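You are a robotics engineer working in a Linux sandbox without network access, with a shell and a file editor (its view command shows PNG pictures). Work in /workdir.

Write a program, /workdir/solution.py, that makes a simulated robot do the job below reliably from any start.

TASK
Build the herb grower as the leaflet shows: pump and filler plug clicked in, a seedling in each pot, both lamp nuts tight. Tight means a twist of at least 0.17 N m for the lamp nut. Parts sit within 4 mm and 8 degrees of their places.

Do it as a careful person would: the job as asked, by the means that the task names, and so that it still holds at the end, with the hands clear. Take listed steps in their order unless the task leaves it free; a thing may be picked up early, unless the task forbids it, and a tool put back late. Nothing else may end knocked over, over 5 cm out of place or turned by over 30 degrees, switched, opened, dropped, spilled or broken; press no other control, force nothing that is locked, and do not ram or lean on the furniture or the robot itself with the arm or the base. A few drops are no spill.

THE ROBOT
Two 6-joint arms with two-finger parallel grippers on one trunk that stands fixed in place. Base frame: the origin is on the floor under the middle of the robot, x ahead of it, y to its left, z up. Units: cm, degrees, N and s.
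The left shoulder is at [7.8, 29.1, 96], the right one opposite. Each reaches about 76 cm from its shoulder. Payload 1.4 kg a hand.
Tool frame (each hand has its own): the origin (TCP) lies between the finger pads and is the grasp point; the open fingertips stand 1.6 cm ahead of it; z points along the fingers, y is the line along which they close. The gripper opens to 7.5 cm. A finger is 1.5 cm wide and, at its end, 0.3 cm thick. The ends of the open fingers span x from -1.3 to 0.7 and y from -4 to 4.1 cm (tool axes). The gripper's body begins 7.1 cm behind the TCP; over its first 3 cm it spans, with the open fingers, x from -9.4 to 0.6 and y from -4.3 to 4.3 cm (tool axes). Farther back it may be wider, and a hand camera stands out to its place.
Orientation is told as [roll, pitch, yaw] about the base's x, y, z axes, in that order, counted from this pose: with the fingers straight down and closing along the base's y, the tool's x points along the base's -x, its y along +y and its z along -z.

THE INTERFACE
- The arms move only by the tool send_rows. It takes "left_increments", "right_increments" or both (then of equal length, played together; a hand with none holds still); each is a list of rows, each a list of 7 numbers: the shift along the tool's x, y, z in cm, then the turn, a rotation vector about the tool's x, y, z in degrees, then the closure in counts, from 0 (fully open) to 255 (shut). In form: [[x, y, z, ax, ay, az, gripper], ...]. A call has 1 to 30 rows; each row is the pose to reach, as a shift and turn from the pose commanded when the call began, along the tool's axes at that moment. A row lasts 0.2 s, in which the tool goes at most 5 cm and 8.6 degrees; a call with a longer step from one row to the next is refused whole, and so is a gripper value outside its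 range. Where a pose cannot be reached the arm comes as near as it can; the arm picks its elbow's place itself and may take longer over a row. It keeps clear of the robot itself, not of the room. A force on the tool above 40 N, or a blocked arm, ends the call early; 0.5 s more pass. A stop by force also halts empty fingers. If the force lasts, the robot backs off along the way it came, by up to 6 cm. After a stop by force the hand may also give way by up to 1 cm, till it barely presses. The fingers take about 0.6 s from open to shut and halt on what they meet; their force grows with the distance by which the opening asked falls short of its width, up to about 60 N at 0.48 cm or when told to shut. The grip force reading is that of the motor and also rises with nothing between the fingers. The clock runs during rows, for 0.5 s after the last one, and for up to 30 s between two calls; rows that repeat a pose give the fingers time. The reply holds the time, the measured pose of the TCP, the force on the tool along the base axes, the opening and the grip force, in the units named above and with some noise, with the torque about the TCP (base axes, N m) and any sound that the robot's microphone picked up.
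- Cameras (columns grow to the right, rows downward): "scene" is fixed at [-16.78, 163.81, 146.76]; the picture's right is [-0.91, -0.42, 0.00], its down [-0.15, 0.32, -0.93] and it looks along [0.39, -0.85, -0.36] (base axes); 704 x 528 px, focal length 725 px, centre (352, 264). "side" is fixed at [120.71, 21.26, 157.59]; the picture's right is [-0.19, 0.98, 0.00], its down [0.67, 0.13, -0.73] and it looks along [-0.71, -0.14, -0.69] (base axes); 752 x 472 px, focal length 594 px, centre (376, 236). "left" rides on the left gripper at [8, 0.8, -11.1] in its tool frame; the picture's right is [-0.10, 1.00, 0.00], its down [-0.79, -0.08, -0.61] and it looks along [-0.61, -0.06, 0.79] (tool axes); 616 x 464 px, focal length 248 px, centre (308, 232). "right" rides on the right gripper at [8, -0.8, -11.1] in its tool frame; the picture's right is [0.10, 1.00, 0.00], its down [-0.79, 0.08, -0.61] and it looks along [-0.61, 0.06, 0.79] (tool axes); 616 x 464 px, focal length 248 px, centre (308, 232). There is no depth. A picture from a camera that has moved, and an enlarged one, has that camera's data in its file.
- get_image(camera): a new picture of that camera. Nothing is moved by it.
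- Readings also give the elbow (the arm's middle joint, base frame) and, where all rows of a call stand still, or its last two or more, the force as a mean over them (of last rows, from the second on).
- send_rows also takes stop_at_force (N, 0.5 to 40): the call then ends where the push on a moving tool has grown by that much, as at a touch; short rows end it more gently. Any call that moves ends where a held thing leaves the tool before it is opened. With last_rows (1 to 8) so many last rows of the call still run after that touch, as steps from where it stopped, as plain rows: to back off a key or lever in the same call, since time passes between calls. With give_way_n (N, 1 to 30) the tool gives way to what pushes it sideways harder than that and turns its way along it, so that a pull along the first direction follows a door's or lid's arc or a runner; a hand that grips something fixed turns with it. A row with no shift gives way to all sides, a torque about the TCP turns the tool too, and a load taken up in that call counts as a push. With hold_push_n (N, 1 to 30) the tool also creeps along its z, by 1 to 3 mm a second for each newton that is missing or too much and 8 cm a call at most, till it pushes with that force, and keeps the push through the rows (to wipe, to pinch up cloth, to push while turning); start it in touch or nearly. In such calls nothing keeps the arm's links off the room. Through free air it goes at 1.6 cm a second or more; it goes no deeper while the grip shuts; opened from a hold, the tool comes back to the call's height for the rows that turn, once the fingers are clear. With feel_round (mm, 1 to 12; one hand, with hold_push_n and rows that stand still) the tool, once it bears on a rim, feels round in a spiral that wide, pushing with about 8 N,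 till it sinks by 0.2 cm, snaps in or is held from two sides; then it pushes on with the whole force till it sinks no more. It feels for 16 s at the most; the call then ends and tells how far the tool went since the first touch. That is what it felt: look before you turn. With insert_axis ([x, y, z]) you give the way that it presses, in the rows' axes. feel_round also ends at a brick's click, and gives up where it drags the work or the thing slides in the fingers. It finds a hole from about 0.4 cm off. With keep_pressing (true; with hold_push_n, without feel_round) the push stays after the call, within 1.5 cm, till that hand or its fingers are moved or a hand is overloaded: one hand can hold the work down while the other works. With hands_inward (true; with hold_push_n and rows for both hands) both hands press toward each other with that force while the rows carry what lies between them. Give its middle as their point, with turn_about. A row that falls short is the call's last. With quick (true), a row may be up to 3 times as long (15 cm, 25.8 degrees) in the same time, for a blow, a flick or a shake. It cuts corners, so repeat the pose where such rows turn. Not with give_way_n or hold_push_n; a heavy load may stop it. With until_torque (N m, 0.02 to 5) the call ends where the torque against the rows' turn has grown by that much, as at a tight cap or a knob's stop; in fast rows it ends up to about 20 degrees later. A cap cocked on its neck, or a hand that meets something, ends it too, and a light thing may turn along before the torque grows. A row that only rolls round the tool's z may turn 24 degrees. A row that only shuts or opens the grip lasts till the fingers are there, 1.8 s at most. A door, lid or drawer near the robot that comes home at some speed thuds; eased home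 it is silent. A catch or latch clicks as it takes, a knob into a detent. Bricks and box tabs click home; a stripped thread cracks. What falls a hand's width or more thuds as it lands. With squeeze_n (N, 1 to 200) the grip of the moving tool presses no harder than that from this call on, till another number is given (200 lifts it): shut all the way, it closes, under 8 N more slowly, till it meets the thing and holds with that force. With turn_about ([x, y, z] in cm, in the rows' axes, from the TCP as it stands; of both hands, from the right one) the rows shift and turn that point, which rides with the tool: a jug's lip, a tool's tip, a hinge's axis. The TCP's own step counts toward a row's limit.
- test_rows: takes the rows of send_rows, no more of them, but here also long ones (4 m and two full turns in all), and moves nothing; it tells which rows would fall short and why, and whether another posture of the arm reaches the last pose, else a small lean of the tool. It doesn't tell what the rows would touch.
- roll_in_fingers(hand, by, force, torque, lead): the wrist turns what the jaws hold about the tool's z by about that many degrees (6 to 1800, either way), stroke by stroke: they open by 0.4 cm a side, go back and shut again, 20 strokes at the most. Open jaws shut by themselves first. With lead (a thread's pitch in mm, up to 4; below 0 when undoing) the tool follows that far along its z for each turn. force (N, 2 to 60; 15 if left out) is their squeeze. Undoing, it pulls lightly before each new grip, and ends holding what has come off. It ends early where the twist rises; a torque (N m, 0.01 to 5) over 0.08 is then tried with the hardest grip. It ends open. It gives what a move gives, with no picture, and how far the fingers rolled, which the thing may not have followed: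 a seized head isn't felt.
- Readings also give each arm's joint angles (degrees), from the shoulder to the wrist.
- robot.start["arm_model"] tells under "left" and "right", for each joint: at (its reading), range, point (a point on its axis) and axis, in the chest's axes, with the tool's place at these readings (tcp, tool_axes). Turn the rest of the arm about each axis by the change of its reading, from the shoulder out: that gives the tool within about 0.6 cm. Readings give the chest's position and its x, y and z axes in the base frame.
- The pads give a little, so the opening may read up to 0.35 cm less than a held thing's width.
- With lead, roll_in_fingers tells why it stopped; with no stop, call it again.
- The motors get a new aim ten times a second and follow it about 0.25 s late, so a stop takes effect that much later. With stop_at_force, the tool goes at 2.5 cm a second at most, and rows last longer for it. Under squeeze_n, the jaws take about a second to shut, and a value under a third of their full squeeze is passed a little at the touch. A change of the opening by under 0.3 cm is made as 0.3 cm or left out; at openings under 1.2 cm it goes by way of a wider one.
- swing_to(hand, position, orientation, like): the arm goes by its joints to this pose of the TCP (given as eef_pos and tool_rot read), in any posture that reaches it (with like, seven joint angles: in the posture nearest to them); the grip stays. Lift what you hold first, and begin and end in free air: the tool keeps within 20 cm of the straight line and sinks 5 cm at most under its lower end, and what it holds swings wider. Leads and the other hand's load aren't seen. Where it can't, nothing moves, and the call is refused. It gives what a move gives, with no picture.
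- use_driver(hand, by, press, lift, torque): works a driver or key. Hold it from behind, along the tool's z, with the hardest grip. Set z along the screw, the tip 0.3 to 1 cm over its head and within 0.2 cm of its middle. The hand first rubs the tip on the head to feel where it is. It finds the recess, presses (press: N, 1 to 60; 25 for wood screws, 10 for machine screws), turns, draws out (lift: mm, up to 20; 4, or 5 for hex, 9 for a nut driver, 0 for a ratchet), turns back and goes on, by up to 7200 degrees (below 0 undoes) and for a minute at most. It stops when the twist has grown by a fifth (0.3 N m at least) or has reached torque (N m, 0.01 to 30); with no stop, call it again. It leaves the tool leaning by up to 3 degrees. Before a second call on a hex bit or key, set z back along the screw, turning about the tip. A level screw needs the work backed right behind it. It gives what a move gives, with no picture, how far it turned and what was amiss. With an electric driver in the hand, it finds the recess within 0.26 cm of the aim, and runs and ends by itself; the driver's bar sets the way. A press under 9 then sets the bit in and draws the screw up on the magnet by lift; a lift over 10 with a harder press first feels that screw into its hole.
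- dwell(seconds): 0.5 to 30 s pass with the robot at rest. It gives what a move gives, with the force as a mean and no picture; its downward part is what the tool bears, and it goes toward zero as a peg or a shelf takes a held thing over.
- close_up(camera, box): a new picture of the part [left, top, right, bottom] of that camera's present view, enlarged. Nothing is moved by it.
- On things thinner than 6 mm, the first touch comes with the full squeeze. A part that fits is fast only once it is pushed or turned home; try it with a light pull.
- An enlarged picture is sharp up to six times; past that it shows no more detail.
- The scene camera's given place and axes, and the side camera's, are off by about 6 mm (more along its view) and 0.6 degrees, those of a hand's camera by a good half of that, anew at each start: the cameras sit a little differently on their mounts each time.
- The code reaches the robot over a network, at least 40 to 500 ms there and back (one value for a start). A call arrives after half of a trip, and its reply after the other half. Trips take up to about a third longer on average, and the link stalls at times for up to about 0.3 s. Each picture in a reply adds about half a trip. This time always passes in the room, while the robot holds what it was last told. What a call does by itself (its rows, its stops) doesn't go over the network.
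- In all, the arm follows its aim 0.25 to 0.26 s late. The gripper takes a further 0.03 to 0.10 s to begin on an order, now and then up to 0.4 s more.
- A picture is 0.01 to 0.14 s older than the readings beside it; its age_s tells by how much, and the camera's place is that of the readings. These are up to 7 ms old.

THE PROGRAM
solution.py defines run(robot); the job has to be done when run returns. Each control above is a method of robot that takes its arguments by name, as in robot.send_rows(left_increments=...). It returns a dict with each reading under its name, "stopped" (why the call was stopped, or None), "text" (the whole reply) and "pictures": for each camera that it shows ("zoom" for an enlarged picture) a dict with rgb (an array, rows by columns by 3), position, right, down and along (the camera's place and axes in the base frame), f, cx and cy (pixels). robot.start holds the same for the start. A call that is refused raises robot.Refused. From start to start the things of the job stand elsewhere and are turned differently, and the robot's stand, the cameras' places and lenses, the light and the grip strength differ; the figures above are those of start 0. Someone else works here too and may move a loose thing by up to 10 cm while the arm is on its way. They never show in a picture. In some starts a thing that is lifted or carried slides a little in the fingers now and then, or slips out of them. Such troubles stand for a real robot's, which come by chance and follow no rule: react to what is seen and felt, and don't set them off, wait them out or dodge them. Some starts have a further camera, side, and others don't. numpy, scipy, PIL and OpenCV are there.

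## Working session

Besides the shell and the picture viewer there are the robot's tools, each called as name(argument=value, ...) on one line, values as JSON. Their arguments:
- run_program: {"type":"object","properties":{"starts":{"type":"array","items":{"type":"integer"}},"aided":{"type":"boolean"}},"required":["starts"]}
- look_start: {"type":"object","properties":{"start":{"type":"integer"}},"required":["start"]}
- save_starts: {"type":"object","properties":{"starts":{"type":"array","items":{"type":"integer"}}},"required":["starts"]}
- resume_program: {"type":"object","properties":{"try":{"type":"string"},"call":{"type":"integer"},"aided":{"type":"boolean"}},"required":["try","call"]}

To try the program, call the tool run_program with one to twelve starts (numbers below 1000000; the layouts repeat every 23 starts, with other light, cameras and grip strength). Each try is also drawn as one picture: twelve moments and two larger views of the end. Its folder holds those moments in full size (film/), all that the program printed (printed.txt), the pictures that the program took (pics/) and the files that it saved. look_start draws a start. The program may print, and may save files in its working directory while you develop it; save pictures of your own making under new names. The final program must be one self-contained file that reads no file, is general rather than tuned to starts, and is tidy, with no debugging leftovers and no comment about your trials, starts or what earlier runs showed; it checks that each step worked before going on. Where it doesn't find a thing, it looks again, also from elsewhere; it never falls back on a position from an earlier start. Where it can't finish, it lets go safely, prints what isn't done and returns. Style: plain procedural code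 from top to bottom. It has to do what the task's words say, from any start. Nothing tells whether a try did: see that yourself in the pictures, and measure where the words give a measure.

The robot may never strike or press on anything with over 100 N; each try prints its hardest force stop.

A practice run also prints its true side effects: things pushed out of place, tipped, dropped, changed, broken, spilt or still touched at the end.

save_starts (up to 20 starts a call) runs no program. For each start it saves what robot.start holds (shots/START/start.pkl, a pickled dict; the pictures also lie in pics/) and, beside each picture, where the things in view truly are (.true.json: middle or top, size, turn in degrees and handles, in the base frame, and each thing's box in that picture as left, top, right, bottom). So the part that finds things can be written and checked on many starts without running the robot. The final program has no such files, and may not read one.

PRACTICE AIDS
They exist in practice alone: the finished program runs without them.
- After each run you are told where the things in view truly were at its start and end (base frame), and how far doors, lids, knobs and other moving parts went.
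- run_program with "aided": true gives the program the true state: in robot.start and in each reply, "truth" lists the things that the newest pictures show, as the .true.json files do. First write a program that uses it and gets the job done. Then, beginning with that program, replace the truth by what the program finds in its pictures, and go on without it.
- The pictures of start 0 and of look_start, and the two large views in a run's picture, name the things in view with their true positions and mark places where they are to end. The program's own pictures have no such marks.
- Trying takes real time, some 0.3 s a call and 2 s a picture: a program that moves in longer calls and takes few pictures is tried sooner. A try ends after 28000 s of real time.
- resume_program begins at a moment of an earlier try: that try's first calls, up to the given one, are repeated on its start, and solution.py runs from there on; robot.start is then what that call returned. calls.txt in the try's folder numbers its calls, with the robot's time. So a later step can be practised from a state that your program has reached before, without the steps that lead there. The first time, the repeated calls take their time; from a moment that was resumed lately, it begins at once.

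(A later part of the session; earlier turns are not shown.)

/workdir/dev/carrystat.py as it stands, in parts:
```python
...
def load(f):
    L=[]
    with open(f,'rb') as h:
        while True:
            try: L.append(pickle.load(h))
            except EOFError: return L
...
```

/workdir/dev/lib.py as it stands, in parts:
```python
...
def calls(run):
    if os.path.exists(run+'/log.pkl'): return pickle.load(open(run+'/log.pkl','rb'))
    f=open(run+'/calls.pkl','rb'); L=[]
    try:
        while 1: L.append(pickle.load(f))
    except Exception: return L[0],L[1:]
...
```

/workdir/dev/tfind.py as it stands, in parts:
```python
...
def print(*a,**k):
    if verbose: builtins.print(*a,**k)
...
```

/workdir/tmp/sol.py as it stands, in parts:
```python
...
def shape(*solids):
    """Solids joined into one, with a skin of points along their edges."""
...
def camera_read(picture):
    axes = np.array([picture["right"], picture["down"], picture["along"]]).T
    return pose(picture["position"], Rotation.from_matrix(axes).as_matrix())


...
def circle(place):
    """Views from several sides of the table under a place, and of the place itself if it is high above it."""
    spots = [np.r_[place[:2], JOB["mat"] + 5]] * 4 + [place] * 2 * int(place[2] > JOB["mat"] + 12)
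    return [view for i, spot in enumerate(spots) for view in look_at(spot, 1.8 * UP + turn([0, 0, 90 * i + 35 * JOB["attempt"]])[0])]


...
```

run_program(starts=[216,217,218,219,220,221,222,223,224,225,226,227])

```text
start 216: the program ran to its end; ended at 1423 s after 780 calls; force stops 0; side effects: none; picture: runs/072_start216/film.png
truly, at the start (base frame, cm): grower tank middle [52.0, 17.5, 77.9], turned -90.0 degrees; pot deck middle [64.5, 44.5, 76.4], turned -90.0 degrees; grow pot middle [38.6, 62.8, 76.1], turned 116.0 degrees; seedling plug middle [39.2, -19.5, 78.2], turned -28.0 degrees; grow pot middle [54.0, 48.0, 77.0], turned -90.0 degrees; seedling plug middle [54.7, -22.8, 78.2], turned -92.0 degrees; grow pot middle [39.7, 16.0, 77.0], turned 60.0 degrees; seedling plug middle [38.1, -30.4, 77.3], turned 59.0 degrees; grow pot middle [34.7, 27.1, 75.8], turned 100.0 degrees; seedling plug middle [51.5, -29.8, 77.3], turned -74.0 degrees; lamp post middle [60.6, -12.5, 76.4], turned -90.0 degrees; lamp post middle [60.6, -19.0, 76.4], turned -90.0 degrees; lamp bar middle [66.8, 10.0, 75.7], turned -90.0 degrees; water pump middle [34.5, 51.7, 75.3], turned -157.0 degrees; filler plug middle [44.2, 49.8, 75.8], turned -14.0 degrees; lamp nut middle [62.2, -22.6, 75.5], turned -109.0 degrees
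truly, at the end (base frame, cm): grower tank middle [52.0, 17.5, 77.9], turned -90.0 degrees; pot deck middle [51.9, 17.4, 81.7], turned -90.0 degrees; grow pot middle [52.0, 12.1, 80.2], turned 35.0 degrees; seedling plug middle [51.9, 28.0, 81.8], turned -22.0 degrees; grow pot middle [52.0, 27.9, 80.2], turned 100.0 degrees; seedling plug middle [51.9, 6.8, 81.8], turned -74.0 degrees; grow pot middle [51.9, 6.9, 80.2], turned 0.0 degrees; seedling plug middle [51.8, 22.7, 81.8], turned 85.0 degrees; grow pot middle [52.0, 22.7, 80.2], turned -144.0 degrees; seedling plug middle [52.0, 12.2, 81.8], turned -44.0 degrees; lamp post middle [52.0, 32.7, 85.9], turned -95.0 degrees; lamp post middle [52.0, 2.3, 85.9], turned -95.0 degrees; lamp bar middle [52.0, 17.5, 93.1], turned -90.0 degrees; water pump middle [52.0, 17.5, 77.9], turned 148.0 degrees; filler plug middle [51.9, 17.4, 83.6], turned 62.0 degrees; lamp nut middle [52.0, 2.3, 94.2], turned -116.0 degrees
Trouble: stopped in row 6 (left hand): the held thing left the tool; the commanded pose is now the measured one
Trouble: a pose is out of the right arm's reach
Done: the grower is built, and the twist on its nuts read 0.40 and 0.36 N m.

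start 217: the program ran to its end; ended at 1346 s after 725 calls; force stops 0; side effects: none; picture: runs/072_start217/film.png
truly, at the start (base frame, cm): grower tank middle [52.0, 12.5, 77.9], turned -90.0 degrees; pot deck middle [64.5, 39.5, 76.4], turned -90.0 degrees; grow pot middle [41.7, 52.6, 77.0], turned 126.0 degrees; seedling plug middle [33.9, -21.0, 75.5], turned 94.0 degrees; grow pot middle [51.3, 44.5, 77.0], turned 101.0 degrees; seedling plug middle [49.7, -9.2, 78.2], turned 106.0 degrees; grow pot middle [54.0, 35.0, 77.0], turned -90.0 degrees; seedling plug middle [56.1, -8.5, 78.2], turned 64.0 degrees; grow pot middle [35.7, 34.9, 76.1], turned 77.0 degrees; seedling plug middle [34.0, -26.1, 75.5], turned -93.0 degrees; lamp post middle [60.6, -17.5, 76.4], turned -90.0 degrees; lamp post middle [60.6, -24.0, 76.4], turned -90.0 degrees; lamp bar middle [66.8, 5.0, 75.7], turned -90.0 degrees; water pump middle [53.8, 58.2, 75.3], turned -76.0 degrees; filler plug middle [41.6, 45.5, 75.8], turned 145.0 degrees; lamp nut middle [55.5, -37.7, 74.6], turned -50.0 degrees
truly, at the end (base frame, cm): grower tank middle [52.0, 12.5, 77.9], turned -90.0 degrees; pot deck middle [51.9, 12.5, 81.7], turned -90.0 degrees; grow pot middle [51.9, 2.0, 80.2], turned 141.0 degrees; seedling plug middle [51.9, 7.5, 81.8], turned -55.0 degrees; grow pot middle [52.0, 23.0, 80.2], turned 34.0 degrees; seedling plug middle [52.0, 22.9, 81.8], turned 87.0 degrees; grow pot middle [52.0, 17.8, 80.2], turned -62.0 degrees; seedling plug middle [52.0, 17.8, 81.8], turned 53.0 degrees; grow pot middle [51.9, 7.4, 80.2], turned -119.0 degrees; seedling plug middle [52.0, 2.1, 81.8], turned 33.0 degrees; lamp post middle [52.0, 27.7,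 85.9], turned -95.0 degrees; lamp post middle [52.0, -2.7, 85.9], turned -95.0 degrees; lamp bar middle [52.1, 12.5, 93.1], turned -90.0 degrees; water pump middle [52.0, 12.5, 77.9], turned 74.0 degrees; filler plug middle [51.9, 12.5, 83.6], turned -69.0 degrees; lamp nut middle [52.1, -2.7, 94.2], turned -10.0 degrees
Done: the grower is built, and the twist on its nuts read 0.39 and 0.58 N m.

start 218: the program ran to its end; ended at 1409 s after 793 calls; force stops 0; side effects: none; picture: runs/072_start218/film.png
truly, at the start (base frame, cm): grower tank middle [52.0, 7.5, 77.9], turned -90.0 degrees; pot deck middle [64.5, 34.5, 76.4], turned -90.0 degrees; grow pot middle [55.0, 48.2, 77.0], turned -57.0 degrees; seedling plug middle [40.7, -28.8, 78.2], turned 148.0 degrees; grow pot middle [54.0, 39.8, 77.0], turned -140.0 degrees; seedling plug middle [40.0, -33.7, 78.2], turned -6.0 degrees; grow pot middle [39.2, 25.0, 77.0], turned 110.0 degrees; seedling plug middle [36.2, -18.2, 77.3], turned 134.0 degrees; grow pot middle [40.3, 13.1, 77.0], turned -90.0 degrees; seedling plug middle [39.0, -40.4, 77.3], turned 99.0 degrees; lamp post middle [60.6, -22.5, 76.4], turned -90.0 degrees; lamp post middle [60.6, -29.0, 76.4], turned -90.0 degrees; lamp bar middle [66.8, 0.0, 75.7], turned -90.0 degrees; water pump middle [42.8, 45.7, 76.2], turned 143.0 degrees; filler plug middle [45.7, 39.9, 75.8], turned 43.0 degrees; lamp nut middle [53.5, -15.0, 75.5], turned -90.0 degrees
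truly, at the end (base frame, cm): grower tank middle [52.0, 7.5, 77.9], turned -90.0 degrees; pot deck middle [51.9, 7.5, 81.7], turned -90.0 degrees; grow pot middle [52.0, 18.1, 80.2], turned -149.0 degrees; seedling plug middle [51.9, -3.2, 81.8], turned -111.0 degrees; grow pot middle [52.0, 12.5, 80.2], turned -146.0 degrees; seedling plug middle [52.1, 12.6, 81.8], turned 123.0 degrees; grow pot middle [52.0, 2.3, 80.2], turned 35.0 degrees; seedling plug middle [52.1, 18.1, 81.8], turned 125.0 degrees; grow pot middle [51.9, -3.2, 80.2], turned -35.0 degrees; seedling plug middle [51.9, 2.4, 81.8], turned 81.0 degrees; lamp post middle [52.0, -7.7, 85.9], turned -95.0 degrees; lamp post middle [52.0, 22.7, 85.9], turned -95.0 degrees; lamp bar middle [51.9, 7.6, 93.1], turned -90.0 degrees; water pump middle [52.0, 7.5, 77.9], turned 165.0 degrees; filler plug middle [51.9, 7.5, 83.6], turned -98.0 degrees; lamp nut middle [52.0, -7.7, 94.2], turned -176.0 degrees
Done: the grower is built, and the twist on its nuts read 0.39 and 0.38 N m.

start 219: the program ran to its end; ended at 1528 s after 841 calls; force stops 0; side effects: none; picture: runs/072_start219/film.png
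truly, at the start (base frame, cm): grower tank middle [52.0, 7.5, 77.9], turned -90.0 degrees; pot deck middle [64.5, 34.5, 76.4], turned -90.0 degrees; grow pot middle [53.8, 49.0, 77.0], turned -82.0 degrees; seedling plug middle [55.9, -34.3, 78.2], turned -50.0 degrees; grow pot middle [54.2, 41.9, 77.0], turned -126.0 degrees; seedling plug middle [36.3, -22.8, 77.3], turned 45.0 degrees; grow pot middle [42.4, 19.1, 77.0], turned 158.0 degrees; seedling plug middle [65.4, -43.4, 75.5], turned 43.0 degrees; grow pot middle [55.8, 32.0, 77.0], turned 82.0 degrees; seedling plug middle [57.4, -37.9, 75.5], turned 153.0 degrees; lamp post middle [60.6, -22.5, 76.4], turned -90.0 degrees; lamp post middle [60.6, -29.0, 76.4], turned -90.0 degrees; lamp bar middle [66.8, 0.0, 75.7], turned -90.0 degrees; water pump middle [49.1, 56.1, 75.3], turned 61.0 degrees; filler plug middle [46.0, 37.5, 75.8], turned -90.0 degrees; lamp nut middle [49.3, -41.4, 74.6], turned 124.0 degrees
truly, at the end (base frame, cm): grower tank middle [52.0, 7.5, 77.9], turned -90.0 degrees; pot deck middle [52.0, 7.5, 81.7], turned -90.0 degrees; grow pot middle [52.2, 18.0, 80.2], turned -123.0 degrees; seedling plug middle [52.2, 12.6, 81.8], turned -30.0 degrees; grow pot middle [52.0, 2.3, 80.2], turned 172.0 degrees; seedling plug middle [52.2, 17.9, 81.8], turned 72.0 degrees; grow pot middle [52.0, -3.1, 80.2], turned 118.0 degrees; seedling plug middle [52.0, -3.0, 81.8], turned 180.0 degrees; grow pot middle [52.1, 12.7, 80.2], turned 128.0 degrees; seedling plug middle [52.0, 2.4, 81.8], turned -36.0 degrees; lamp post middle [52.0, 22.7, 85.9], turned -95.0 degrees; lamp post middle [52.0, -7.7, 85.9], turned -95.0 degrees; lamp bar middle [52.0, 7.5, 93.1], turned -90.0 degrees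; water pump middle [52.0, 7.5, 77.9], turned 153.0 degrees; filler plug middle [52.0, 7.5, 83.6], turned 71.0 degrees; lamp nut middle [52.0, -7.7, 94.2], turned -153.0 degrees
Trouble: the tank isn't where it was
Trouble: the tank isn't where it was
Done: the grower is built, and the twist on its nuts read 0.39 and 0.44 N m.

start 220: the program ran to its end; ended at 1529 s after 859 calls; force stops 0; side effects: none; picture: runs/072_start220/film.png
truly, at the start (base frame, cm): grower tank middle [52.0, 12.5, 77.9], turned -90.0 degrees; pot deck middle [64.5, 39.5, 76.4], turned -90.0 degrees; grow pot middle [51.7, 53.8, 77.0], turned 113.0 degrees; seedling plug middle [39.2, -19.2, 78.2], turned -7.0 degrees; grow pot middle [54.1, 40.2, 77.0], turned -60.0 degrees; seedling plug middle [52.7, -37.3, 77.3], turned -141.0 degrees; grow pot middle [36.9, 23.3, 76.1], turned 99.0 degrees; seedling plug middle [66.1, -31.0, 77.3], turned -164.0 degrees; grow pot middle [37.0, 34.7, 76.1], turned -74.0 degrees; seedling plug middle [39.2, -26.2, 78.2], turned -109.0 degrees; lamp post middle [60.6, -17.5, 76.4], turned -90.0 degrees; lamp post middle [60.6, -24.0, 76.4], turned -90.0 degrees; lamp bar middle [66.8, 5.0, 75.7], turned -90.0 degrees; water pump middle [40.9, 56.7, 75.6], turned 112.0 degrees; filler plug middle [38.1, 47.4, 75.3], turned -59.0 degrees; lamp nut middle [39.7, -11.2, 75.5], turned 141.0 degrees
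truly, at the end (base frame, cm): grower tank middle [51.7, 12.4, 77.9], turned -91.0 degrees; pot deck middle [51.6, 12.4, 81.7], turned -91.0 degrees; grow pot middle [51.7, 22.9, 80.2], turned -123.0 degrees; seedling plug middle [51.7, 22.8, 81.8], turned 10.0 degrees; grow pot middle [51.8, 17.7, 80.2], turned -92.0 degrees; seedling plug middle [51.7, 7.2, 81.8], turned -99.0 degrees; grow pot middle [51.6, 7.3, 80.2], turned -51.0 degrees; seedling plug middle [51.4, 1.8, 81.8], turned -137.0 degrees; grow pot middle [51.4, 1.8, 80.2], turned -99.0 degrees; seedling plug middle [51.7, 17.8, 81.8], turned -91.0 degrees; lamp post middle [51.5, -2.7, 85.9], turned -96.0 degrees; lamp post middle [51.9, 27.6, 85.9], turned -96.0 degrees; lamp bar middle [51.7, 12.4, 93.1], turned -91.0 degrees; water pump middle [51.7, 12.4, 77.9], turned -168.0 degrees; filler plug middle [51.6, 12.4, 83.6], turned 178.0 degrees; lamp nut middle [51.9, 27.6, 94.2], turned 151.0 degrees
Trouble: the pump isn't where it was
Trouble: stopped in row 4 (left hand): the held thing left the tool; the commanded pose is now the measured one
Trouble: stopped in row 12 (left hand): the held thing left the tool; the commanded pose is now the measured one
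Done: the grower is built, and the twist on its nuts read 0.37 and 0.37 N m.

start 221: the program ran to its end; ended at 1532 s after 722 calls; force stops 0; side effects: none; picture: runs/072_start221/film.png
truly, at the start (base frame, cm): grower tank middle [52.0, 7.5, 77.9], turned -90.0 degrees; pot deck middle [64.5, 34.5, 76.4], turned -90.0 degrees; grow pot middle [45.5, 54.4, 76.1], turned 81.0 degrees; seedling plug middle [56.3, -40.7, 77.3], turned 6.0 degrees; grow pot middle [54.0, 38.0, 77.0], turned -90.0 degrees; seedling plug middle [63.7, -33.0, 78.2], turned 0.0 degrees; grow pot middle [36.2, 24.0, 76.1], turned -12.0 degrees; seedling plug middle [55.1, -32.7, 78.2], turned 180.0 degrees; grow pot middle [36.8, 33.4, 76.1], turned -173.0 degrees; seedling plug middle [37.8, -36.1, 77.3], turned 101.0 degrees; lamp post middle [60.6, -22.5, 76.4], turned -90.0 degrees; lamp post middle [60.6, -29.0, 76.4], turned -90.0 degrees; lamp bar middle [66.8, 0.0, 75.7], turned -90.0 degrees; water pump middle [42.1, 46.0, 76.2], turned 148.0 degrees; filler plug middle [46.6, 39.2, 75.8], turned -176.0 degrees; lamp nut middle [41.2, -18.0, 75.5], turned -68.0 degrees
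truly, at the end (base frame, cm): grower tank middle [52.0, 7.5, 77.9], turned -90.0 degrees; pot deck middle [51.9, 7.4, 81.7], turned -90.0 degrees; grow pot middle [51.9, 12.7, 80.2], turned 141.0 degrees; seedling plug middle [51.9, 2.1, 81.8], turned 38.0 degrees; grow pot middle [51.8, 18.0, 80.2], turned -83.0 degrees; seedling plug middle [52.1, -3.2, 81.8], turned 33.0 degrees; grow pot middle [52.0, -3.2, 80.2], turned 26.0 degrees; seedling plug middle [51.9, 12.7, 81.8], turned -124.0 degrees; grow pot middle [51.8, 2.2, 80.2], turned 163.0 degrees; seedling plug middle [51.7, 18.0, 81.8], turned -127.0 degrees; lamp post middle [52.0, -7.7, 85.9], turned -95.0 degrees; lamp post middle [52.0, 22.7, 85.9], turned -95.0 degrees; lamp bar middle [51.9, 7.5, 93.1], turned -90.0 degrees; water pump middle [52.0, 7.5, 77.9], turned -180.0 degrees; filler plug middle [51.9, 7.4, 83.6], turned -62.0 degrees; lamp nut middle [51.9, 22.7, 94.2], turned -47.0 degrees
Trouble: the deck isn't where it was
Done: the grower is built, and the twist on its nuts read 0.38 and 0.42 N m.

start 222: the program ran to its end; ended at 1359 s after 728 calls; force stops 0; side effects: none; picture: runs/072_start222/film.png
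truly, at the start (base frame, cm): grower tank middle [52.0, 7.5, 77.9], turned -90.0 degrees; pot deck middle [64.5, 34.5, 76.4], turned -90.0 degrees; grow pot middle [39.8, 43.1, 77.0], turned -147.0 degrees; seedling plug middle [50.1, -18.7, 78.2], turned 10.0 degrees; grow pot middle [52.1, 35.6, 77.0], turned 82.0 degrees; seedling plug middle [63.7, -38.2, 77.3], turned 18.0 degrees; grow pot middle [36.3, 22.7, 76.1], turned 169.0 degrees; seedling plug middle [41.2, -26.8, 78.2], turned -150.0 degrees; grow pot middle [55.2, 27.5, 77.0], turned 90.0 degrees; seedling plug middle [50.5, -42.3, 77.3], turned -144.0 degrees; lamp post middle [60.6, -22.5, 76.4], turned -90.0 degrees; lamp post middle [60.6, -29.0, 76.4], turned -90.0 degrees; lamp bar middle [66.8, 0.0, 75.7], turned -90.0 degrees; water pump middle [45.5, 51.9, 75.3], turned 69.0 degrees; filler plug middle [40.0, 34.8, 75.8], turned 33.0 degrees; lamp nut middle [57.2, -37.8, 74.6], turned 57.0 degrees
truly, at the end (base frame, cm): grower tank middle [46.0, 12.7, 77.9], turned -89.0 degrees; pot deck middle [45.9, 12.7, 81.7], turned -89.0 degrees; grow pot middle [46.0, 2.1, 80.2], turned 73.0 degrees; seedling plug middle [45.9, 23.2, 81.8], turned 102.0 degrees; grow pot middle [45.9, 7.4, 80.2], turned 73.0 degrees; seedling plug middle [46.1, 2.1, 81.8], turned 47.0 degrees; grow pot middle [46.0, 17.8, 80.2], turned -135.0 degrees; seedling plug middle [46.1, 17.8, 81.8], turned -107.0 degrees; grow pot middle [45.9, 23.3, 80.2], turned 39.0 degrees; seedling plug middle [46.0, 7.4, 81.8], turned -57.0 degrees; lamp post middle [45.8, 27.9, 85.9], turned 175.0 degrees; lamp post middle [46.2, -2.5, 85.9], turned -95.0 degrees; lamp bar middle [46.0, 12.6, 93.1], turned -90.0 degrees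; water pump middle [46.0, 12.7, 77.9], turned -53.0 degrees; filler plug middle [45.9, 12.7, 83.6], turned 6.0 degrees; lamp nut middle [46.2, -2.5, 94.2], turned 140.0 degrees
Done: the grower is built, and the twist on its nuts read 0.49 and 0.44 N m.

start 223: the program ran to its end; ended at 1729 s after 865 calls; force stops 0; side effects: none; picture: runs/072_start223/film.png
truly, at the start (base frame, cm): grower tank middle [52.0, 17.5, 77.9], turned -90.0 degrees; pot deck middle [64.5, 44.5, 76.4], turned -90.0 degrees; grow pot middle [44.0, 63.6, 75.8], turned -33.0 degrees; seedling plug middle [54.8, -33.8, 77.3], turned -48.0 degrees; grow pot middle [34.3, 48.0, 75.8], turned -99.0 degrees; seedling plug middle [36.6, -20.8, 77.3], turned -38.0 degrees; grow pot middle [42.6, 33.8, 77.0], turned 52.0 degrees; seedling plug middle [60.4, -3.4, 78.2], turned -30.0 degrees; grow pot middle [34.6, 25.9, 75.8], turned -54.0 degrees; seedling plug middle [45.3, -30.1, 77.3], turned -153.0 degrees; lamp post middle [60.6, -12.5, 76.4], turned -90.0 degrees; lamp post middle [60.6, -19.0, 76.4], turned -90.0 degrees; lamp bar middle [66.8, 10.0, 75.7], turned -90.0 degrees; water pump middle [50.8, 59.0, 76.2], turned 28.0 degrees; filler plug middle [49.4, 47.9, 75.8], turned 133.0 degrees; lamp nut middle [42.0, -15.6, 75.5], turned -95.0 degrees
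truly, at the end (base frame, cm): grower tank middle [51.7, 17.5, 77.9], turned -90.0 degrees; pot deck middle [51.7, 17.5, 81.7], turned -90.0 degrees; grow pot middle [51.8, 22.6, 80.2], turned 153.0 degrees; seedling plug middle [51.6, 6.9, 81.8], turned -21.0 degrees; grow pot middle [51.7, 12.3, 80.2], turned 150.0 degrees; seedling plug middle [51.6, 28.1, 81.8], turned 3.0 degrees; grow pot middle [51.5, 6.9, 80.2], turned -171.0 degrees; seedling plug middle [51.7, 22.5, 81.8], turned -27.0 degrees; grow pot middle [51.6, 28.0, 80.2], turned 92.0 degrees; seedling plug middle [51.8, 12.3, 81.8], turned -72.0 degrees; lamp post middle [51.8, 32.7, 85.9], turned -95.0 degrees; lamp post middle [51.7, 2.3, 85.9], turned -95.0 degrees; lamp bar middle [51.9, 17.5, 93.1], turned -90.0 degrees; water pump middle [51.7, 17.5, 77.9], turned -163.0 degrees; filler plug middle [51.7, 17.5, 83.6], turned -120.0 degrees; lamp nut middle [51.9, 32.7, 94.2], turned -84.0 degrees
Trouble: stopped in row 6 (left hand): the held thing left the tool; the commanded pose is now the measured one
Trouble: the plug isn't where it was
Trouble: stopped in row 6 (left hand): the held thing left the tool; the commanded pose is now the measured one
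Trouble: stopped in row 6 (right hand): the held thing left the tool; the commanded pose is now the measured one
Trouble: no way was found to get the bar to its seat
Trouble: stopped in row 8 (left hand): the held thing left the tool; the commanded pose is now the measured one
Done: the grower is built, and the twist on its nuts read 0.46 and 0.50 N m.

start 224: the program ran to its end; ended at 1373 s after 752 calls; force stops 0; side effects: none; picture: runs/072_start224/film.png
truly, at the start (base frame, cm): grower tank middle [52.0, 7.5, 77.9], turned -90.0 degrees; pot deck middle [64.5, 34.5, 76.4], turned -90.0 degrees; grow pot middle [47.8, 56.4, 76.1], turned -29.0 degrees; seedling plug middle [64.3, -34.2, 78.2], turned -150.0 degrees; grow pot middle [52.1, 41.4, 77.0], turned -86.0 degrees; seedling plug middle [40.0, -24.6, 78.2], turned 41.0 degrees; grow pot middle [41.5, 21.8, 77.0], turned -49.0 degrees; seedling plug middle [57.3, -12.7, 78.2], turned -17.0 degrees; grow pot middle [54.5, 30.5, 77.0], turned 54.0 degrees; seedling plug middle [42.6, -42.8, 77.3], turned -17.0 degrees; lamp post middle [60.6, -22.5, 76.4], turned -90.0 degrees; lamp post middle [60.6, -29.0, 76.4], turned -90.0 degrees; lamp bar middle [66.8, 0.0, 75.7], turned -90.0 degrees; water pump middle [44.0, 44.3, 76.2], turned -107.0 degrees; filler plug middle [38.1, 42.1, 75.3], turned 100.0 degrees; lamp nut middle [51.5, -35.2, 75.2], turned -116.0 degrees
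truly, at the end (base frame, cm): grower tank middle [52.0, 7.5, 77.9], turned -90.0 degrees; pot deck middle [51.9, 7.5, 81.7], turned -90.0 degrees; grow pot middle [52.0, 18.1, 80.2], turned 76.0 degrees; seedling plug middle [52.0, -3.0, 81.8], turned -94.0 degrees; grow pot middle [52.0, 2.3, 80.2], turned 171.0 degrees; seedling plug middle [52.0, 18.1, 81.8], turned 78.0 degrees; grow pot middle [51.9, -3.1, 80.2], turned -14.0 degrees; seedling plug middle [52.0, 2.2, 81.8], turned -33.0 degrees; grow pot middle [52.0, 12.6, 80.2], turned 61.0 degrees; seedling plug middle [52.0, 12.6, 81.8], turned 117.0 degrees; lamp post middle [52.0, -7.7, 85.9], turned -95.0 degrees; lamp post middle [52.0, 22.7, 85.9], turned -94.0 degrees; lamp bar middle [52.1, 7.5, 93.1], turned -90.0 degrees; water pump middle [52.0, 7.5, 77.9], turned -130.0 degrees; filler plug middle [51.9, 7.5, 83.6], turned -31.0 degrees; lamp nut middle [52.0, -7.7, 94.2], turned 38.0 degrees
Trouble: stopped in row 5 (left hand): the held thing left the tool; the commanded pose is now the measured one
Trouble: the bar lies otherwise than it seemed to
Done: the grower is built, and the twist on its nuts read 0.46 and 0.37 N m.

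start 225: the program ran to its end; ended at 1307 s after 736 calls; force stops 0; side effects: none; picture: runs/072_start225/film.png
truly, at the start (base frame, cm): grower tank middle [52.0, 12.5, 77.9], turned -90.0 degrees; pot deck middle [64.5, 39.5, 76.4], turned -90.0 degrees; grow pot middle [43.6, 60.9, 76.1], turned 38.0 degrees; seedling plug middle [49.7, -29.3, 78.2], turned 156.0 degrees; grow pot middle [54.0, 43.0, 77.0], turned -90.0 degrees; seedling plug middle [42.9, -21.4, 78.2], turned 84.0 degrees; grow pot middle [54.0, 35.0, 77.0], turned -90.0 degrees; seedling plug middle [54.0, -39.2, 77.3], turned 57.0 degrees; grow pot middle [41.0, 23.7, 77.0], turned 45.0 degrees; seedling plug middle [66.5, -31.4, 77.3], turned -50.0 degrees; lamp post middle [60.6, -17.5, 76.4], turned -90.0 degrees; lamp post middle [60.6, -24.0, 76.4], turned -90.0 degrees; lamp bar middle [66.8, 5.0, 75.7], turned -90.0 degrees; water pump middle [52.2, 59.8, 75.3], turned 161.0 degrees; filler plug middle [37.9, 44.1, 75.0], turned 53.0 degrees; lamp nut middle [37.1, -20.1, 74.6], turned -26.0 degrees
truly, at the end (base frame, cm): grower tank middle [51.9, 12.5, 77.9], turned -90.0 degrees; pot deck middle [51.8, 12.5, 81.7], turned -90.0 degrees; grow pot middle [51.9, 17.7, 80.2], turned 81.0 degrees; seedling plug middle [51.9, 17.8, 81.8], turned -163.0 degrees; grow pot middle [51.8, 23.1, 80.2], turned -109.0 degrees; seedling plug middle [51.9, 23.2, 81.8], turned 101.0 degrees; grow pot middle [51.8, 7.3, 80.2], turned -149.0 degrees; seedling plug middle [51.9, 7.3, 81.8], turned 141.0 degrees; grow pot middle [51.9, 2.0, 80.2], turned 82.0 degrees; seedling plug middle [52.0, 2.1, 81.8], turned -8.0 degrees; lamp post middle [51.9, 27.7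, 85.9], turned -94.0 degrees; lamp post middle [52.0, -2.7, 85.9], turned -94.0 degrees; lamp bar middle [51.9, 12.5, 93.1], turned -90.0 degrees; water pump middle [51.9, 12.5, 77.9], turned 120.0 degrees; filler plug middle [51.8, 12.5, 83.6], turned -72.0 degrees; lamp nut middle [51.9, 27.7, 94.2], turned -4.0 degrees
Done: the grower is built, and the twist on its nuts read 0.42 and 0.46 N m.

start 226: the program ran to its end; ended at 1359 s after 747 calls; force stops 0; side effects: none; picture: runs/072_start226/film.png
truly, at the start (base frame, cm): grower tank middle [52.0, 7.5, 77.9], turned -90.0 degrees; pot deck middle [64.5, 34.5, 76.4], turned -90.0 degrees; grow pot middle [43.3, 54.6, 76.1], turned 88.0 degrees; seedling plug middle [41.8, -43.3, 77.3], turned 122.0 degrees; grow pot middle [54.6, 35.8, 77.0], turned 103.0 degrees; seedling plug middle [37.3, -24.2, 77.3], turned -57.0 degrees; grow pot middle [42.5, 12.5, 77.0], turned -10.0 degrees; seedling plug middle [61.6, -40.1, 75.5], turned -171.0 degrees; grow pot middle [35.0, 27.0, 75.8], turned -77.0 degrees; seedling plug middle [51.0, -12.9, 78.2], turned -64.0 degrees; lamp post middle [60.6, -22.5, 76.4], turned -90.0 degrees; lamp post middle [60.6, -29.0, 76.4], turned -90.0 degrees; lamp bar middle [66.8, 0.0, 75.7], turned -90.0 degrees; water pump middle [53.6, 54.6, 75.3], turned -16.0 degrees; filler plug middle [37.9, 35.3, 75.0], turned 79.0 degrees; lamp nut middle [39.1, -34.0, 75.5], turned -127.0 degrees
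truly, at the end (base frame, cm): grower tank middle [52.0, 7.5, 77.9], turned -90.0 degrees; pot deck middle [52.0, 7.4, 81.7], turned -90.0 degrees; grow pot middle [51.9, 2.2, 80.2], turned 76.0 degrees; seedling plug middle [52.0, 12.6, 81.8], turned -176.0 degrees; grow pot middle [51.9, 17.9, 80.2], turned -32.0 degrees; seedling plug middle [51.9, 17.9, 81.8], turned -41.0 degrees; grow pot middle [52.1, -3.3, 80.2], turned -82.0 degrees; seedling plug middle [52.0, -3.3, 81.8], turned -30.0 degrees; grow pot middle [52.0, 12.6, 80.2], turned 0.0 degrees; seedling plug middle [51.8, 2.2, 81.8], turned -53.0 degrees; lamp post middle [52.0, 22.7, 85.9], turned -95.0 degrees; lamp post middle [52.0, -7.7, 85.9], turned -5.0 degrees; lamp bar middle [52.1, 7.5, 93.1], turned -90.0 degrees; water pump middle [52.0, 7.5, 77.9], turned 170.0 degrees; filler plug middle [52.0, 7.4, 83.6], turned -60.0 degrees; lamp nut middle [52.0, 22.7, 94.2], turned -49.0 degrees
Trouble: stopped in row 12 (left hand): the held thing left the tool; the commanded pose is now the measured one
Done: the grower is built, and the twist on its nuts read 0.47 and 0.43 N m.

start 227: the program ran to its end; ended at 1408 s after 757 calls; force stops 0; side effects: none; picture: runs/072_start227/film.png
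truly, at the start (base frame, cm): grower tank middle [52.0, 2.5, 77.9], turned -90.0 degrees; pot deck middle [64.5, 29.5, 76.4], turned -90.0 degrees; grow pot middle [47.1, 50.7, 76.1], turned -122.0 degrees; seedling plug middle [37.0, -36.3, 77.3], turned -39.0 degrees; grow pot middle [51.0, 36.6, 77.0], turned -116.0 degrees; seedling plug middle [52.5, -42.1, 77.3], turned -109.0 degrees; grow pot middle [47.6, 24.1, 77.0], turned 178.0 degrees; seedling plug middle [53.5, -19.5, 78.2], turned -54.0 degrees; grow pot middle [34.9, 13.4, 75.8], turned -91.0 degrees; seedling plug middle [58.6, -44.7, 77.3], turned 123.0 degrees; lamp post middle [60.6, -27.5, 76.4], turned -90.0 degrees; lamp post middle [60.6, -34.0, 76.4], turned -90.0 degrees; lamp bar middle [66.8, -5.0, 75.7], turned -90.0 degrees; water pump middle [51.3, 43.1, 76.2], turned 17.0 degrees; filler plug middle [37.9, 32.5, 75.2], turned 101.0 degrees; lamp nut middle [41.2, -27.3, 75.5], turned 163.0 degrees
truly, at the end (base frame, cm): grower tank middle [52.0, 2.5, 77.9], turned -90.0 degrees; pot deck middle [51.9, 2.4, 81.7], turned -90.0 degrees; grow pot middle [52.0, 7.6, 80.2], turned 171.0 degrees; seedling plug middle [52.0, 13.0, 81.8], turned -63.0 degrees; grow pot middle [51.9, -8.1, 80.2], turned 170.0 degrees; seedling plug middle [52.1, 7.5, 81.8], turned -71.0 degrees; grow pot middle [52.0, -2.8, 80.2], turned 122.0 degrees; seedling plug middle [52.0, -2.7, 81.8], turned -7.0 degrees; grow pot middle [51.9, 13.0, 80.2], turned -37.0 degrees; seedling plug middle [51.9, -8.0, 81.8], turned 159.0 degrees; lamp post middle [52.0, 17.7, 85.9], turned 175.0 degrees; lamp post middle [52.0, -12.7, 85.9], turned 175.0 degrees; lamp bar middle [52.1, 2.6, 93.1], turned -90.0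 degrees; water pump middle [52.0, 2.5, 77.9], turned 175.0 degrees; filler plug middle [51.9, 2.4, 83.6], turned 178.0 degrees; lamp nut middle [52.0, 17.7, 94.2], turned -159.0 degrees
Trouble: the post can't be put there as it is held
Trouble: the post can't be put there as it is held
Trouble: a pose is out of the right arm's reach
Done: the grower is built, and the twist on its nuts read 0.44 and 0.42 N m.
```

View /workdir/runs/072_start222/film.png

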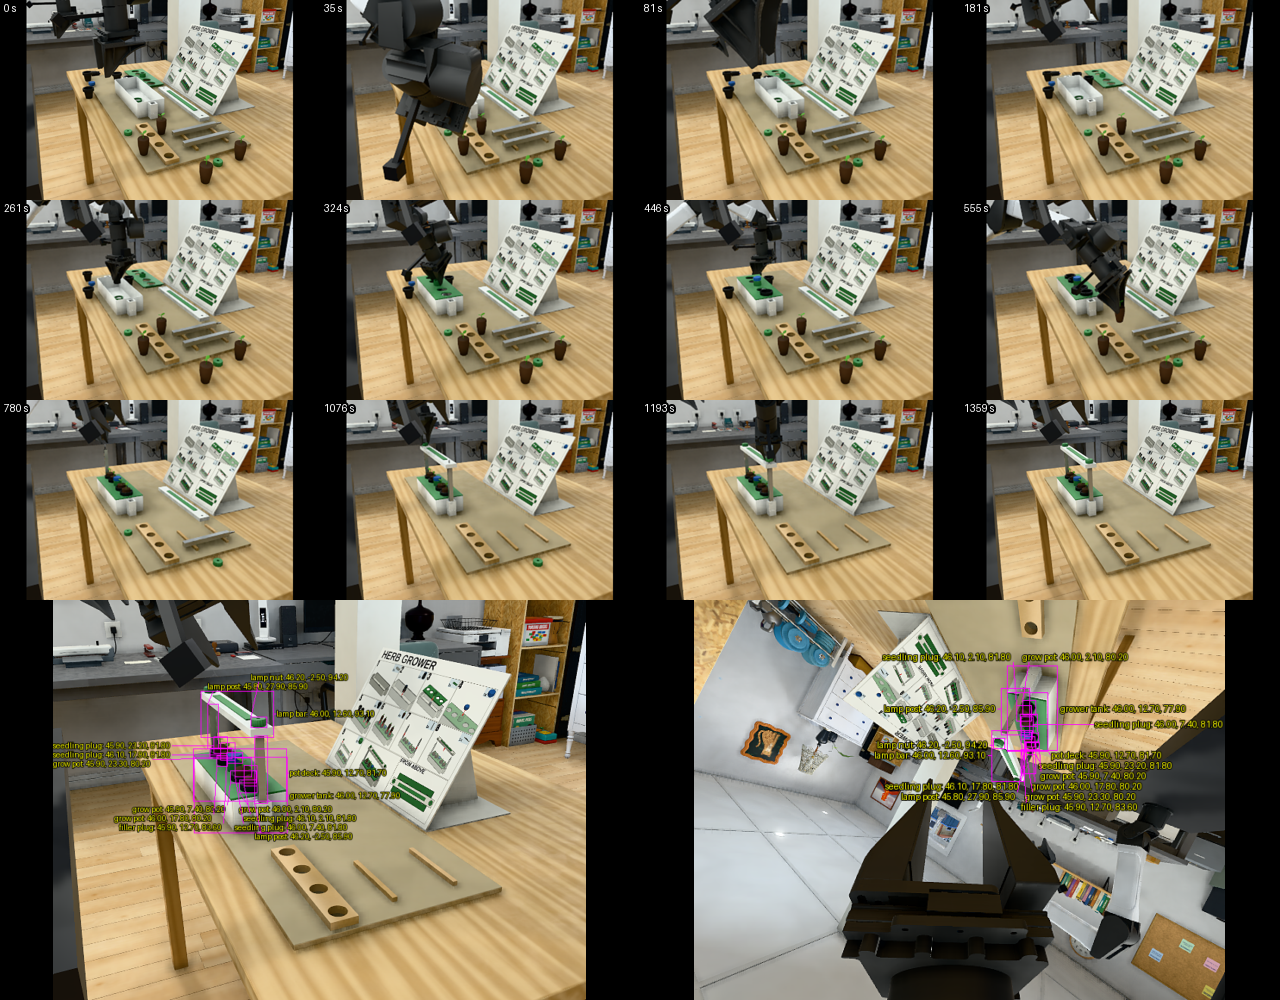

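```bash
cd /workdir; ls runs/072_start222 runs/072_start222/film; cat dev/pp.py; ls runs/072_start222/pics | grep -E "scene|side" | grep png | head -60 | tr '\n' ' '
```

```text
runs/072_start222:
calls.txt
film
film.png
pics
printed.txt
solution.py

runs/072_start222/film:
00_0s.png
01_35s.png
02_81s.png
03_181s.png
04_261s.png
05_324s.png
06_446s.png
07_555s.png
08_780s.png
09_1076s.png
10_1193s.png
11_1359s.png
import cv2,numpy as np,glob,os,sys
def pics(d):
    C=[l.split() for l in open(d+'/calls.txt')]
    P=[int(c[0]) for c in C if c[3] in('get_image','close_up')]
    fs=[f for f in sorted(glob.glob(d+'/pics/*.png'),key=lambda f:int(os.path.basename(f).split('_')[0])) if not os.path.basename(f).startswith('000')]
    return dict(zip(P,fs))
F=pics('/workdir/runs/'+sys.argv[1]); I=[]
for n in F:
    if int(sys.argv[2])<=n<=int(sys.argv[3]):
        im=cv2.resize(cv2.imread(F[n]),(513,386)); cv2.putText(im,str(n),(2,18),0,.7,(0,255,255),2); I.append(im)
while len(I)%3: I.append(I[0]*0)
cv2.imwrite('/workdir/tmp/m.png',np.vstack([np.hstack(I[i:i+3]) for i in range(0,len(I),3)]))
000_scene.png 000_side.png 
```

```bash
cd /workdir && python - <<'EOF'
import json,glob,os,cv2,numpy as np
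d='runs/072_start222'
C=[l.split() for l in open(d+'/calls.txt')]
P=[c for c in C if c[3] in('get_image','close_up')]
fs=[f for f in sorted(glob.glob(d+'/pics/*.png'),key=lambda f:int(os.path.basename(f).split('_')[0])) if not os.path.basename(f).startswith('000')]
I=[]
for c,f in zip(P,fs):
    t=float(c[1])
    if 78<t<215:
        j=json.load(open(f[:-3]+'json')); print(c[0],t,os.path.basename(f),np.round(j['position'],1),np.round(j['along'],2))
        im=cv2.imread(f)
        for x,y in ((52-4.5,7.5-14),(52+4.5,7.5-14),(52-4.5,7.5+14),(52+4.5,7.5+14)):
            p=np.array([x,y,80.8])-j['position']; z=p@j['along']
            if z>1: cv2.circle(im,(int(j['cx']+j['f']*(p@j['right'])/z),int(j['cy']+j['f']*(p@j['down'])/z)),6,(0,0,255),-1)
        im=cv2.resize(im,(308,232)); cv2.putText(im,'%s %ds'%(c[0],t),(2,18),0,.6,(0,255,255),2); I.append(im)
while len(I)%5: I.append(I[0]*0)
cv2.imwrite('tmp/m.png',np.vstack([np.hstack(I[i:i+5]) for i in range(0,len(I),5)]))
E=[]
ends={216:(52,17.5),217:(52,12.5),218:(52,7.5),219:(52,7.5),220:(51.7,12.4),221:(52,7.5),222:(46,12.7),223:(51.7,17.5),224:(52,7.5),225:(52,12.5),226:(52,7.5),227:(52,2.5)}
for s,(x,y) in ends.items():
    d='runs/072_start%d'%s
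    im=cv2.imread(sorted(glob.glob(d+'/film/*.png'))[-1]); j=json.load(open(d+'/pics/000_scene.json'))
    k=im.shape[1]/(2*j['cx'])
    p=np.array([x,y,86])-j['position']; z=p@j['along']; u,v=k*(j['cx']+j['f']*(p@j['right'])/z),k*(j['cy']+j['f']*(p@j['down'])/z); r=int(k*j['f']*22/z)
    c=cv2.resize(cv2.getRectSubPix(im,(2*r,2*r),(float(u),float(v))),(380,380),interpolation=cv2.INTER_CUBIC); cv2.putText(c,str(s),(2,18),0,.6,(0,255,255),2); E.append(c)
cv2.imwrite('tmp/ends.png',np.vstack([np.hstack(E[i:i+4]) for i in range(0,12,4)]))
EOF
```

```text
52 79.4 061_left.png [ 53.7  36.4 102. ] [ 0.13  0.45 -0.88]
54 81.3 064_left.png [ 43.2  32.9 102.3] [-0.02  0.34 -0.94]
56 83.4 066_left.png [ 53.2  24.3 102. ] [ 0.24  0.4  -0.89]
58 85.3 068_left.png [ 43.6  18.8 102.4] [ 0.08  0.32 -0.94]
60 87.5 071_left.png [ 53.3  11.6 102. ] [ 0.33  0.32 -0.89]
62 89.6 073_left.png [ 43.9   4.5 102.3] [ 0.16  0.29 -0.94]
65 99.9 078_right.png [ 56.   -6.3 101.8] [-0.12  0.32 -0.94]
67 102.0 080_right.png [ 44.8  -8.9 102.5] [-0.25  0.19 -0.95]
69 104.2 082_right.png [ 55.1 -17.6 102.5] [ 0.06  0.32 -0.95]
71 106.2 085_right.png [ 45.2 -23.2 103.1] [-0.11  0.27 -0.96]
73 108.4 087_right.png [ 55.  -30.2 102.5] [ 0.13  0.29 -0.95]
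75 110.7 089_right.png [ 45.3 -37.  103. ] [-0.05  0.29 -0.95]
78 147.3 093_zoom.png [ 17.7  30.2 117.8] [ 0.88  0.03 -0.47]
79 147.5 094_zoom.png [ 27.9 -46.8 110.2] [ 0.42  0.91 -0.01]
80 148.2 095_zoom.png [ 19.6 -85.5 115.9] [ 0.37  0.85 -0.38]
81 148.4 096_zoom.png [ 27.9 -46.8 110.2] [ 0.42  0.91 -0.01]
82 148.6 097_zoom.png [ 17.7  30.2 117.8] [ 0.88  0.03 -0.47]
83 148.8 098_zoom.png [ 14.8 -40.  173. ] [ 0.28  0.33 -0.9 ]
86 183.2 102_zoom.png [38.2 57.5 91.7] [ 0.56 -0.4  -0.73]
95 197.0 112_zoom.png [45.1 52.2 91.4] [-0.4   0.55 -0.73]
101 203.8 119_zoom.png [45.4 51.8 91. ] [-0.41  0.57 -0.71]
104 214.9 123_zoom.png [31.1 70.8 83.3] [ 0.6  -0.79 -0.14]
```

View /workdir/tmp/m.png

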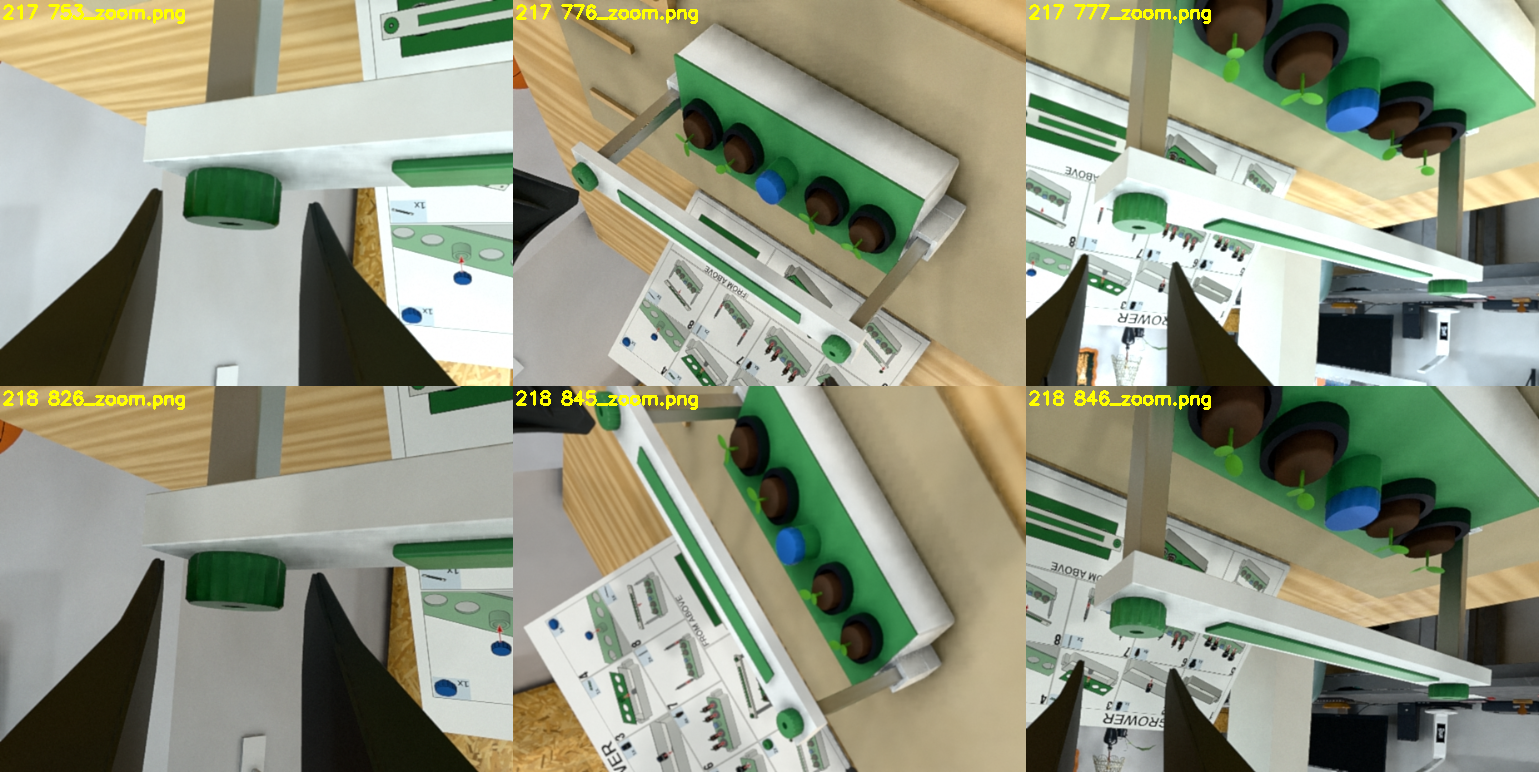

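View /workdir/tmp/ends.png

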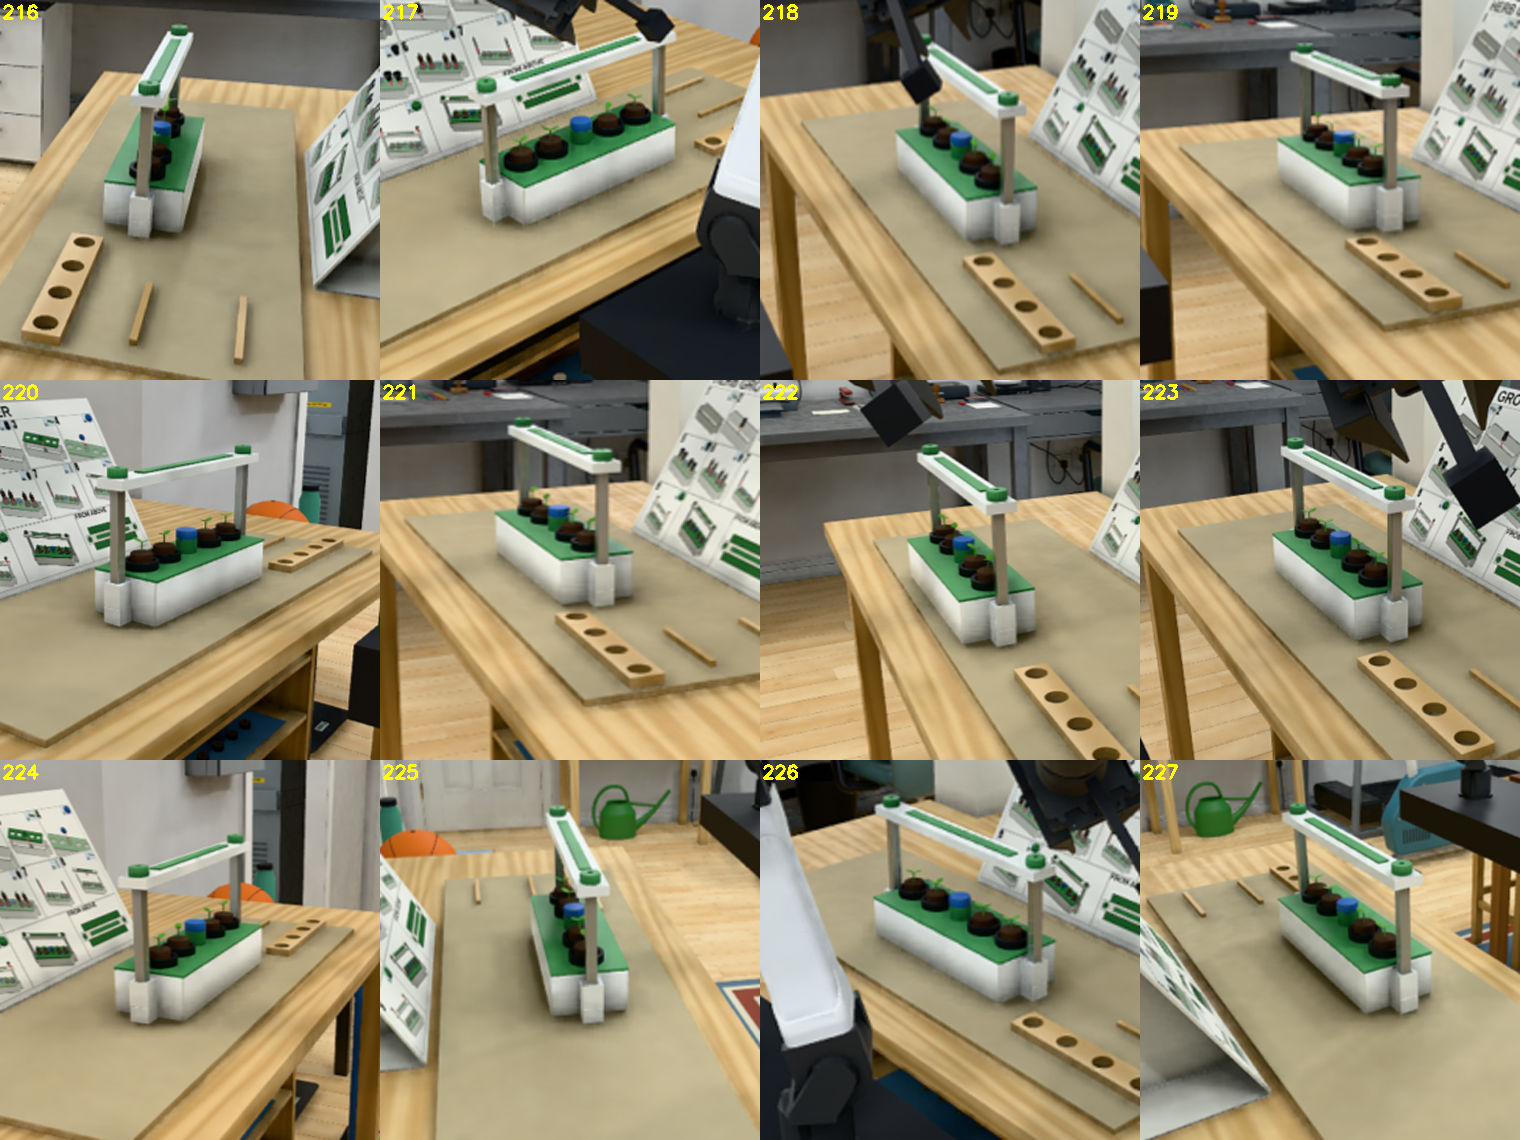

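```bash
cd /workdir && cmp solution.py tmp/final_4.py && cmp solution.py runs/072_start227/solution.py && echo "solution.py is the version that ran" && grep -n -E "^(import|from) " solution.py && grep -n -i -E "truth|open\(|pickle|imwrite|imread|DEV|trial|start [0-9]" solution.py; grep -n "print(" solution.py; grep -c "left the tool" runs/072_start*/printed.txt; python - <<'EOF'
import glob,os,cv2,numpy as np
R=[]
for s in (217,218):
    fs=sorted(glob.glob('runs/072_start%d/pics/*.png'%s),key=lambda f:int(os.path.basename(f).split('_')[0]))[-3:]
    I=[]
    for f in fs:
        im=cv2.resize(cv2.imread(f),(513,386)); cv2.putText(im,'%d %s'%(s,os.path.basename(f)),(2,18),0,.6,(0,255,255),2); I.append(im)
    R.append(np.hstack(I))
cv2.imwrite('tmp/m.png',np.vstack(R))
EOF
```

```text
solution.py is the version that ran
8:import contextlib
9:import itertools
10:import math
12:import cv2
13:import numpy as np
14:from scipy import ndimage, sparse
15:from scipy.linalg import block_diag
16:from scipy.sparse.csgraph import connected_components
17:from scipy.spatial import ConvexHull, KDTree
18:from scipy.spatial.transform import Rotation
2577:            print("Trouble:", trouble)
2590:        print("Done: the grower is built, and the twist on its nuts read %s N m." % twists)
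2593:        print("Not done: %s, because %s." % (", ".join(undone), trouble))
runs/072_start216/printed.txt:1
runs/072_start217/printed.txt:0
runs/072_start218/printed.txt:0
runs/072_start219/printed.txt:0
runs/072_start220/printed.txt:2
runs/072_start221/printed.txt:0
runs/072_start222/printed.txt:0
runs/072_start223/printed.txt:4
runs/072_start224/printed.txt:1
runs/072_start225/printed.txt:0
runs/072_start226/printed.txt:1
runs/072_start227/printed.txt:0
```

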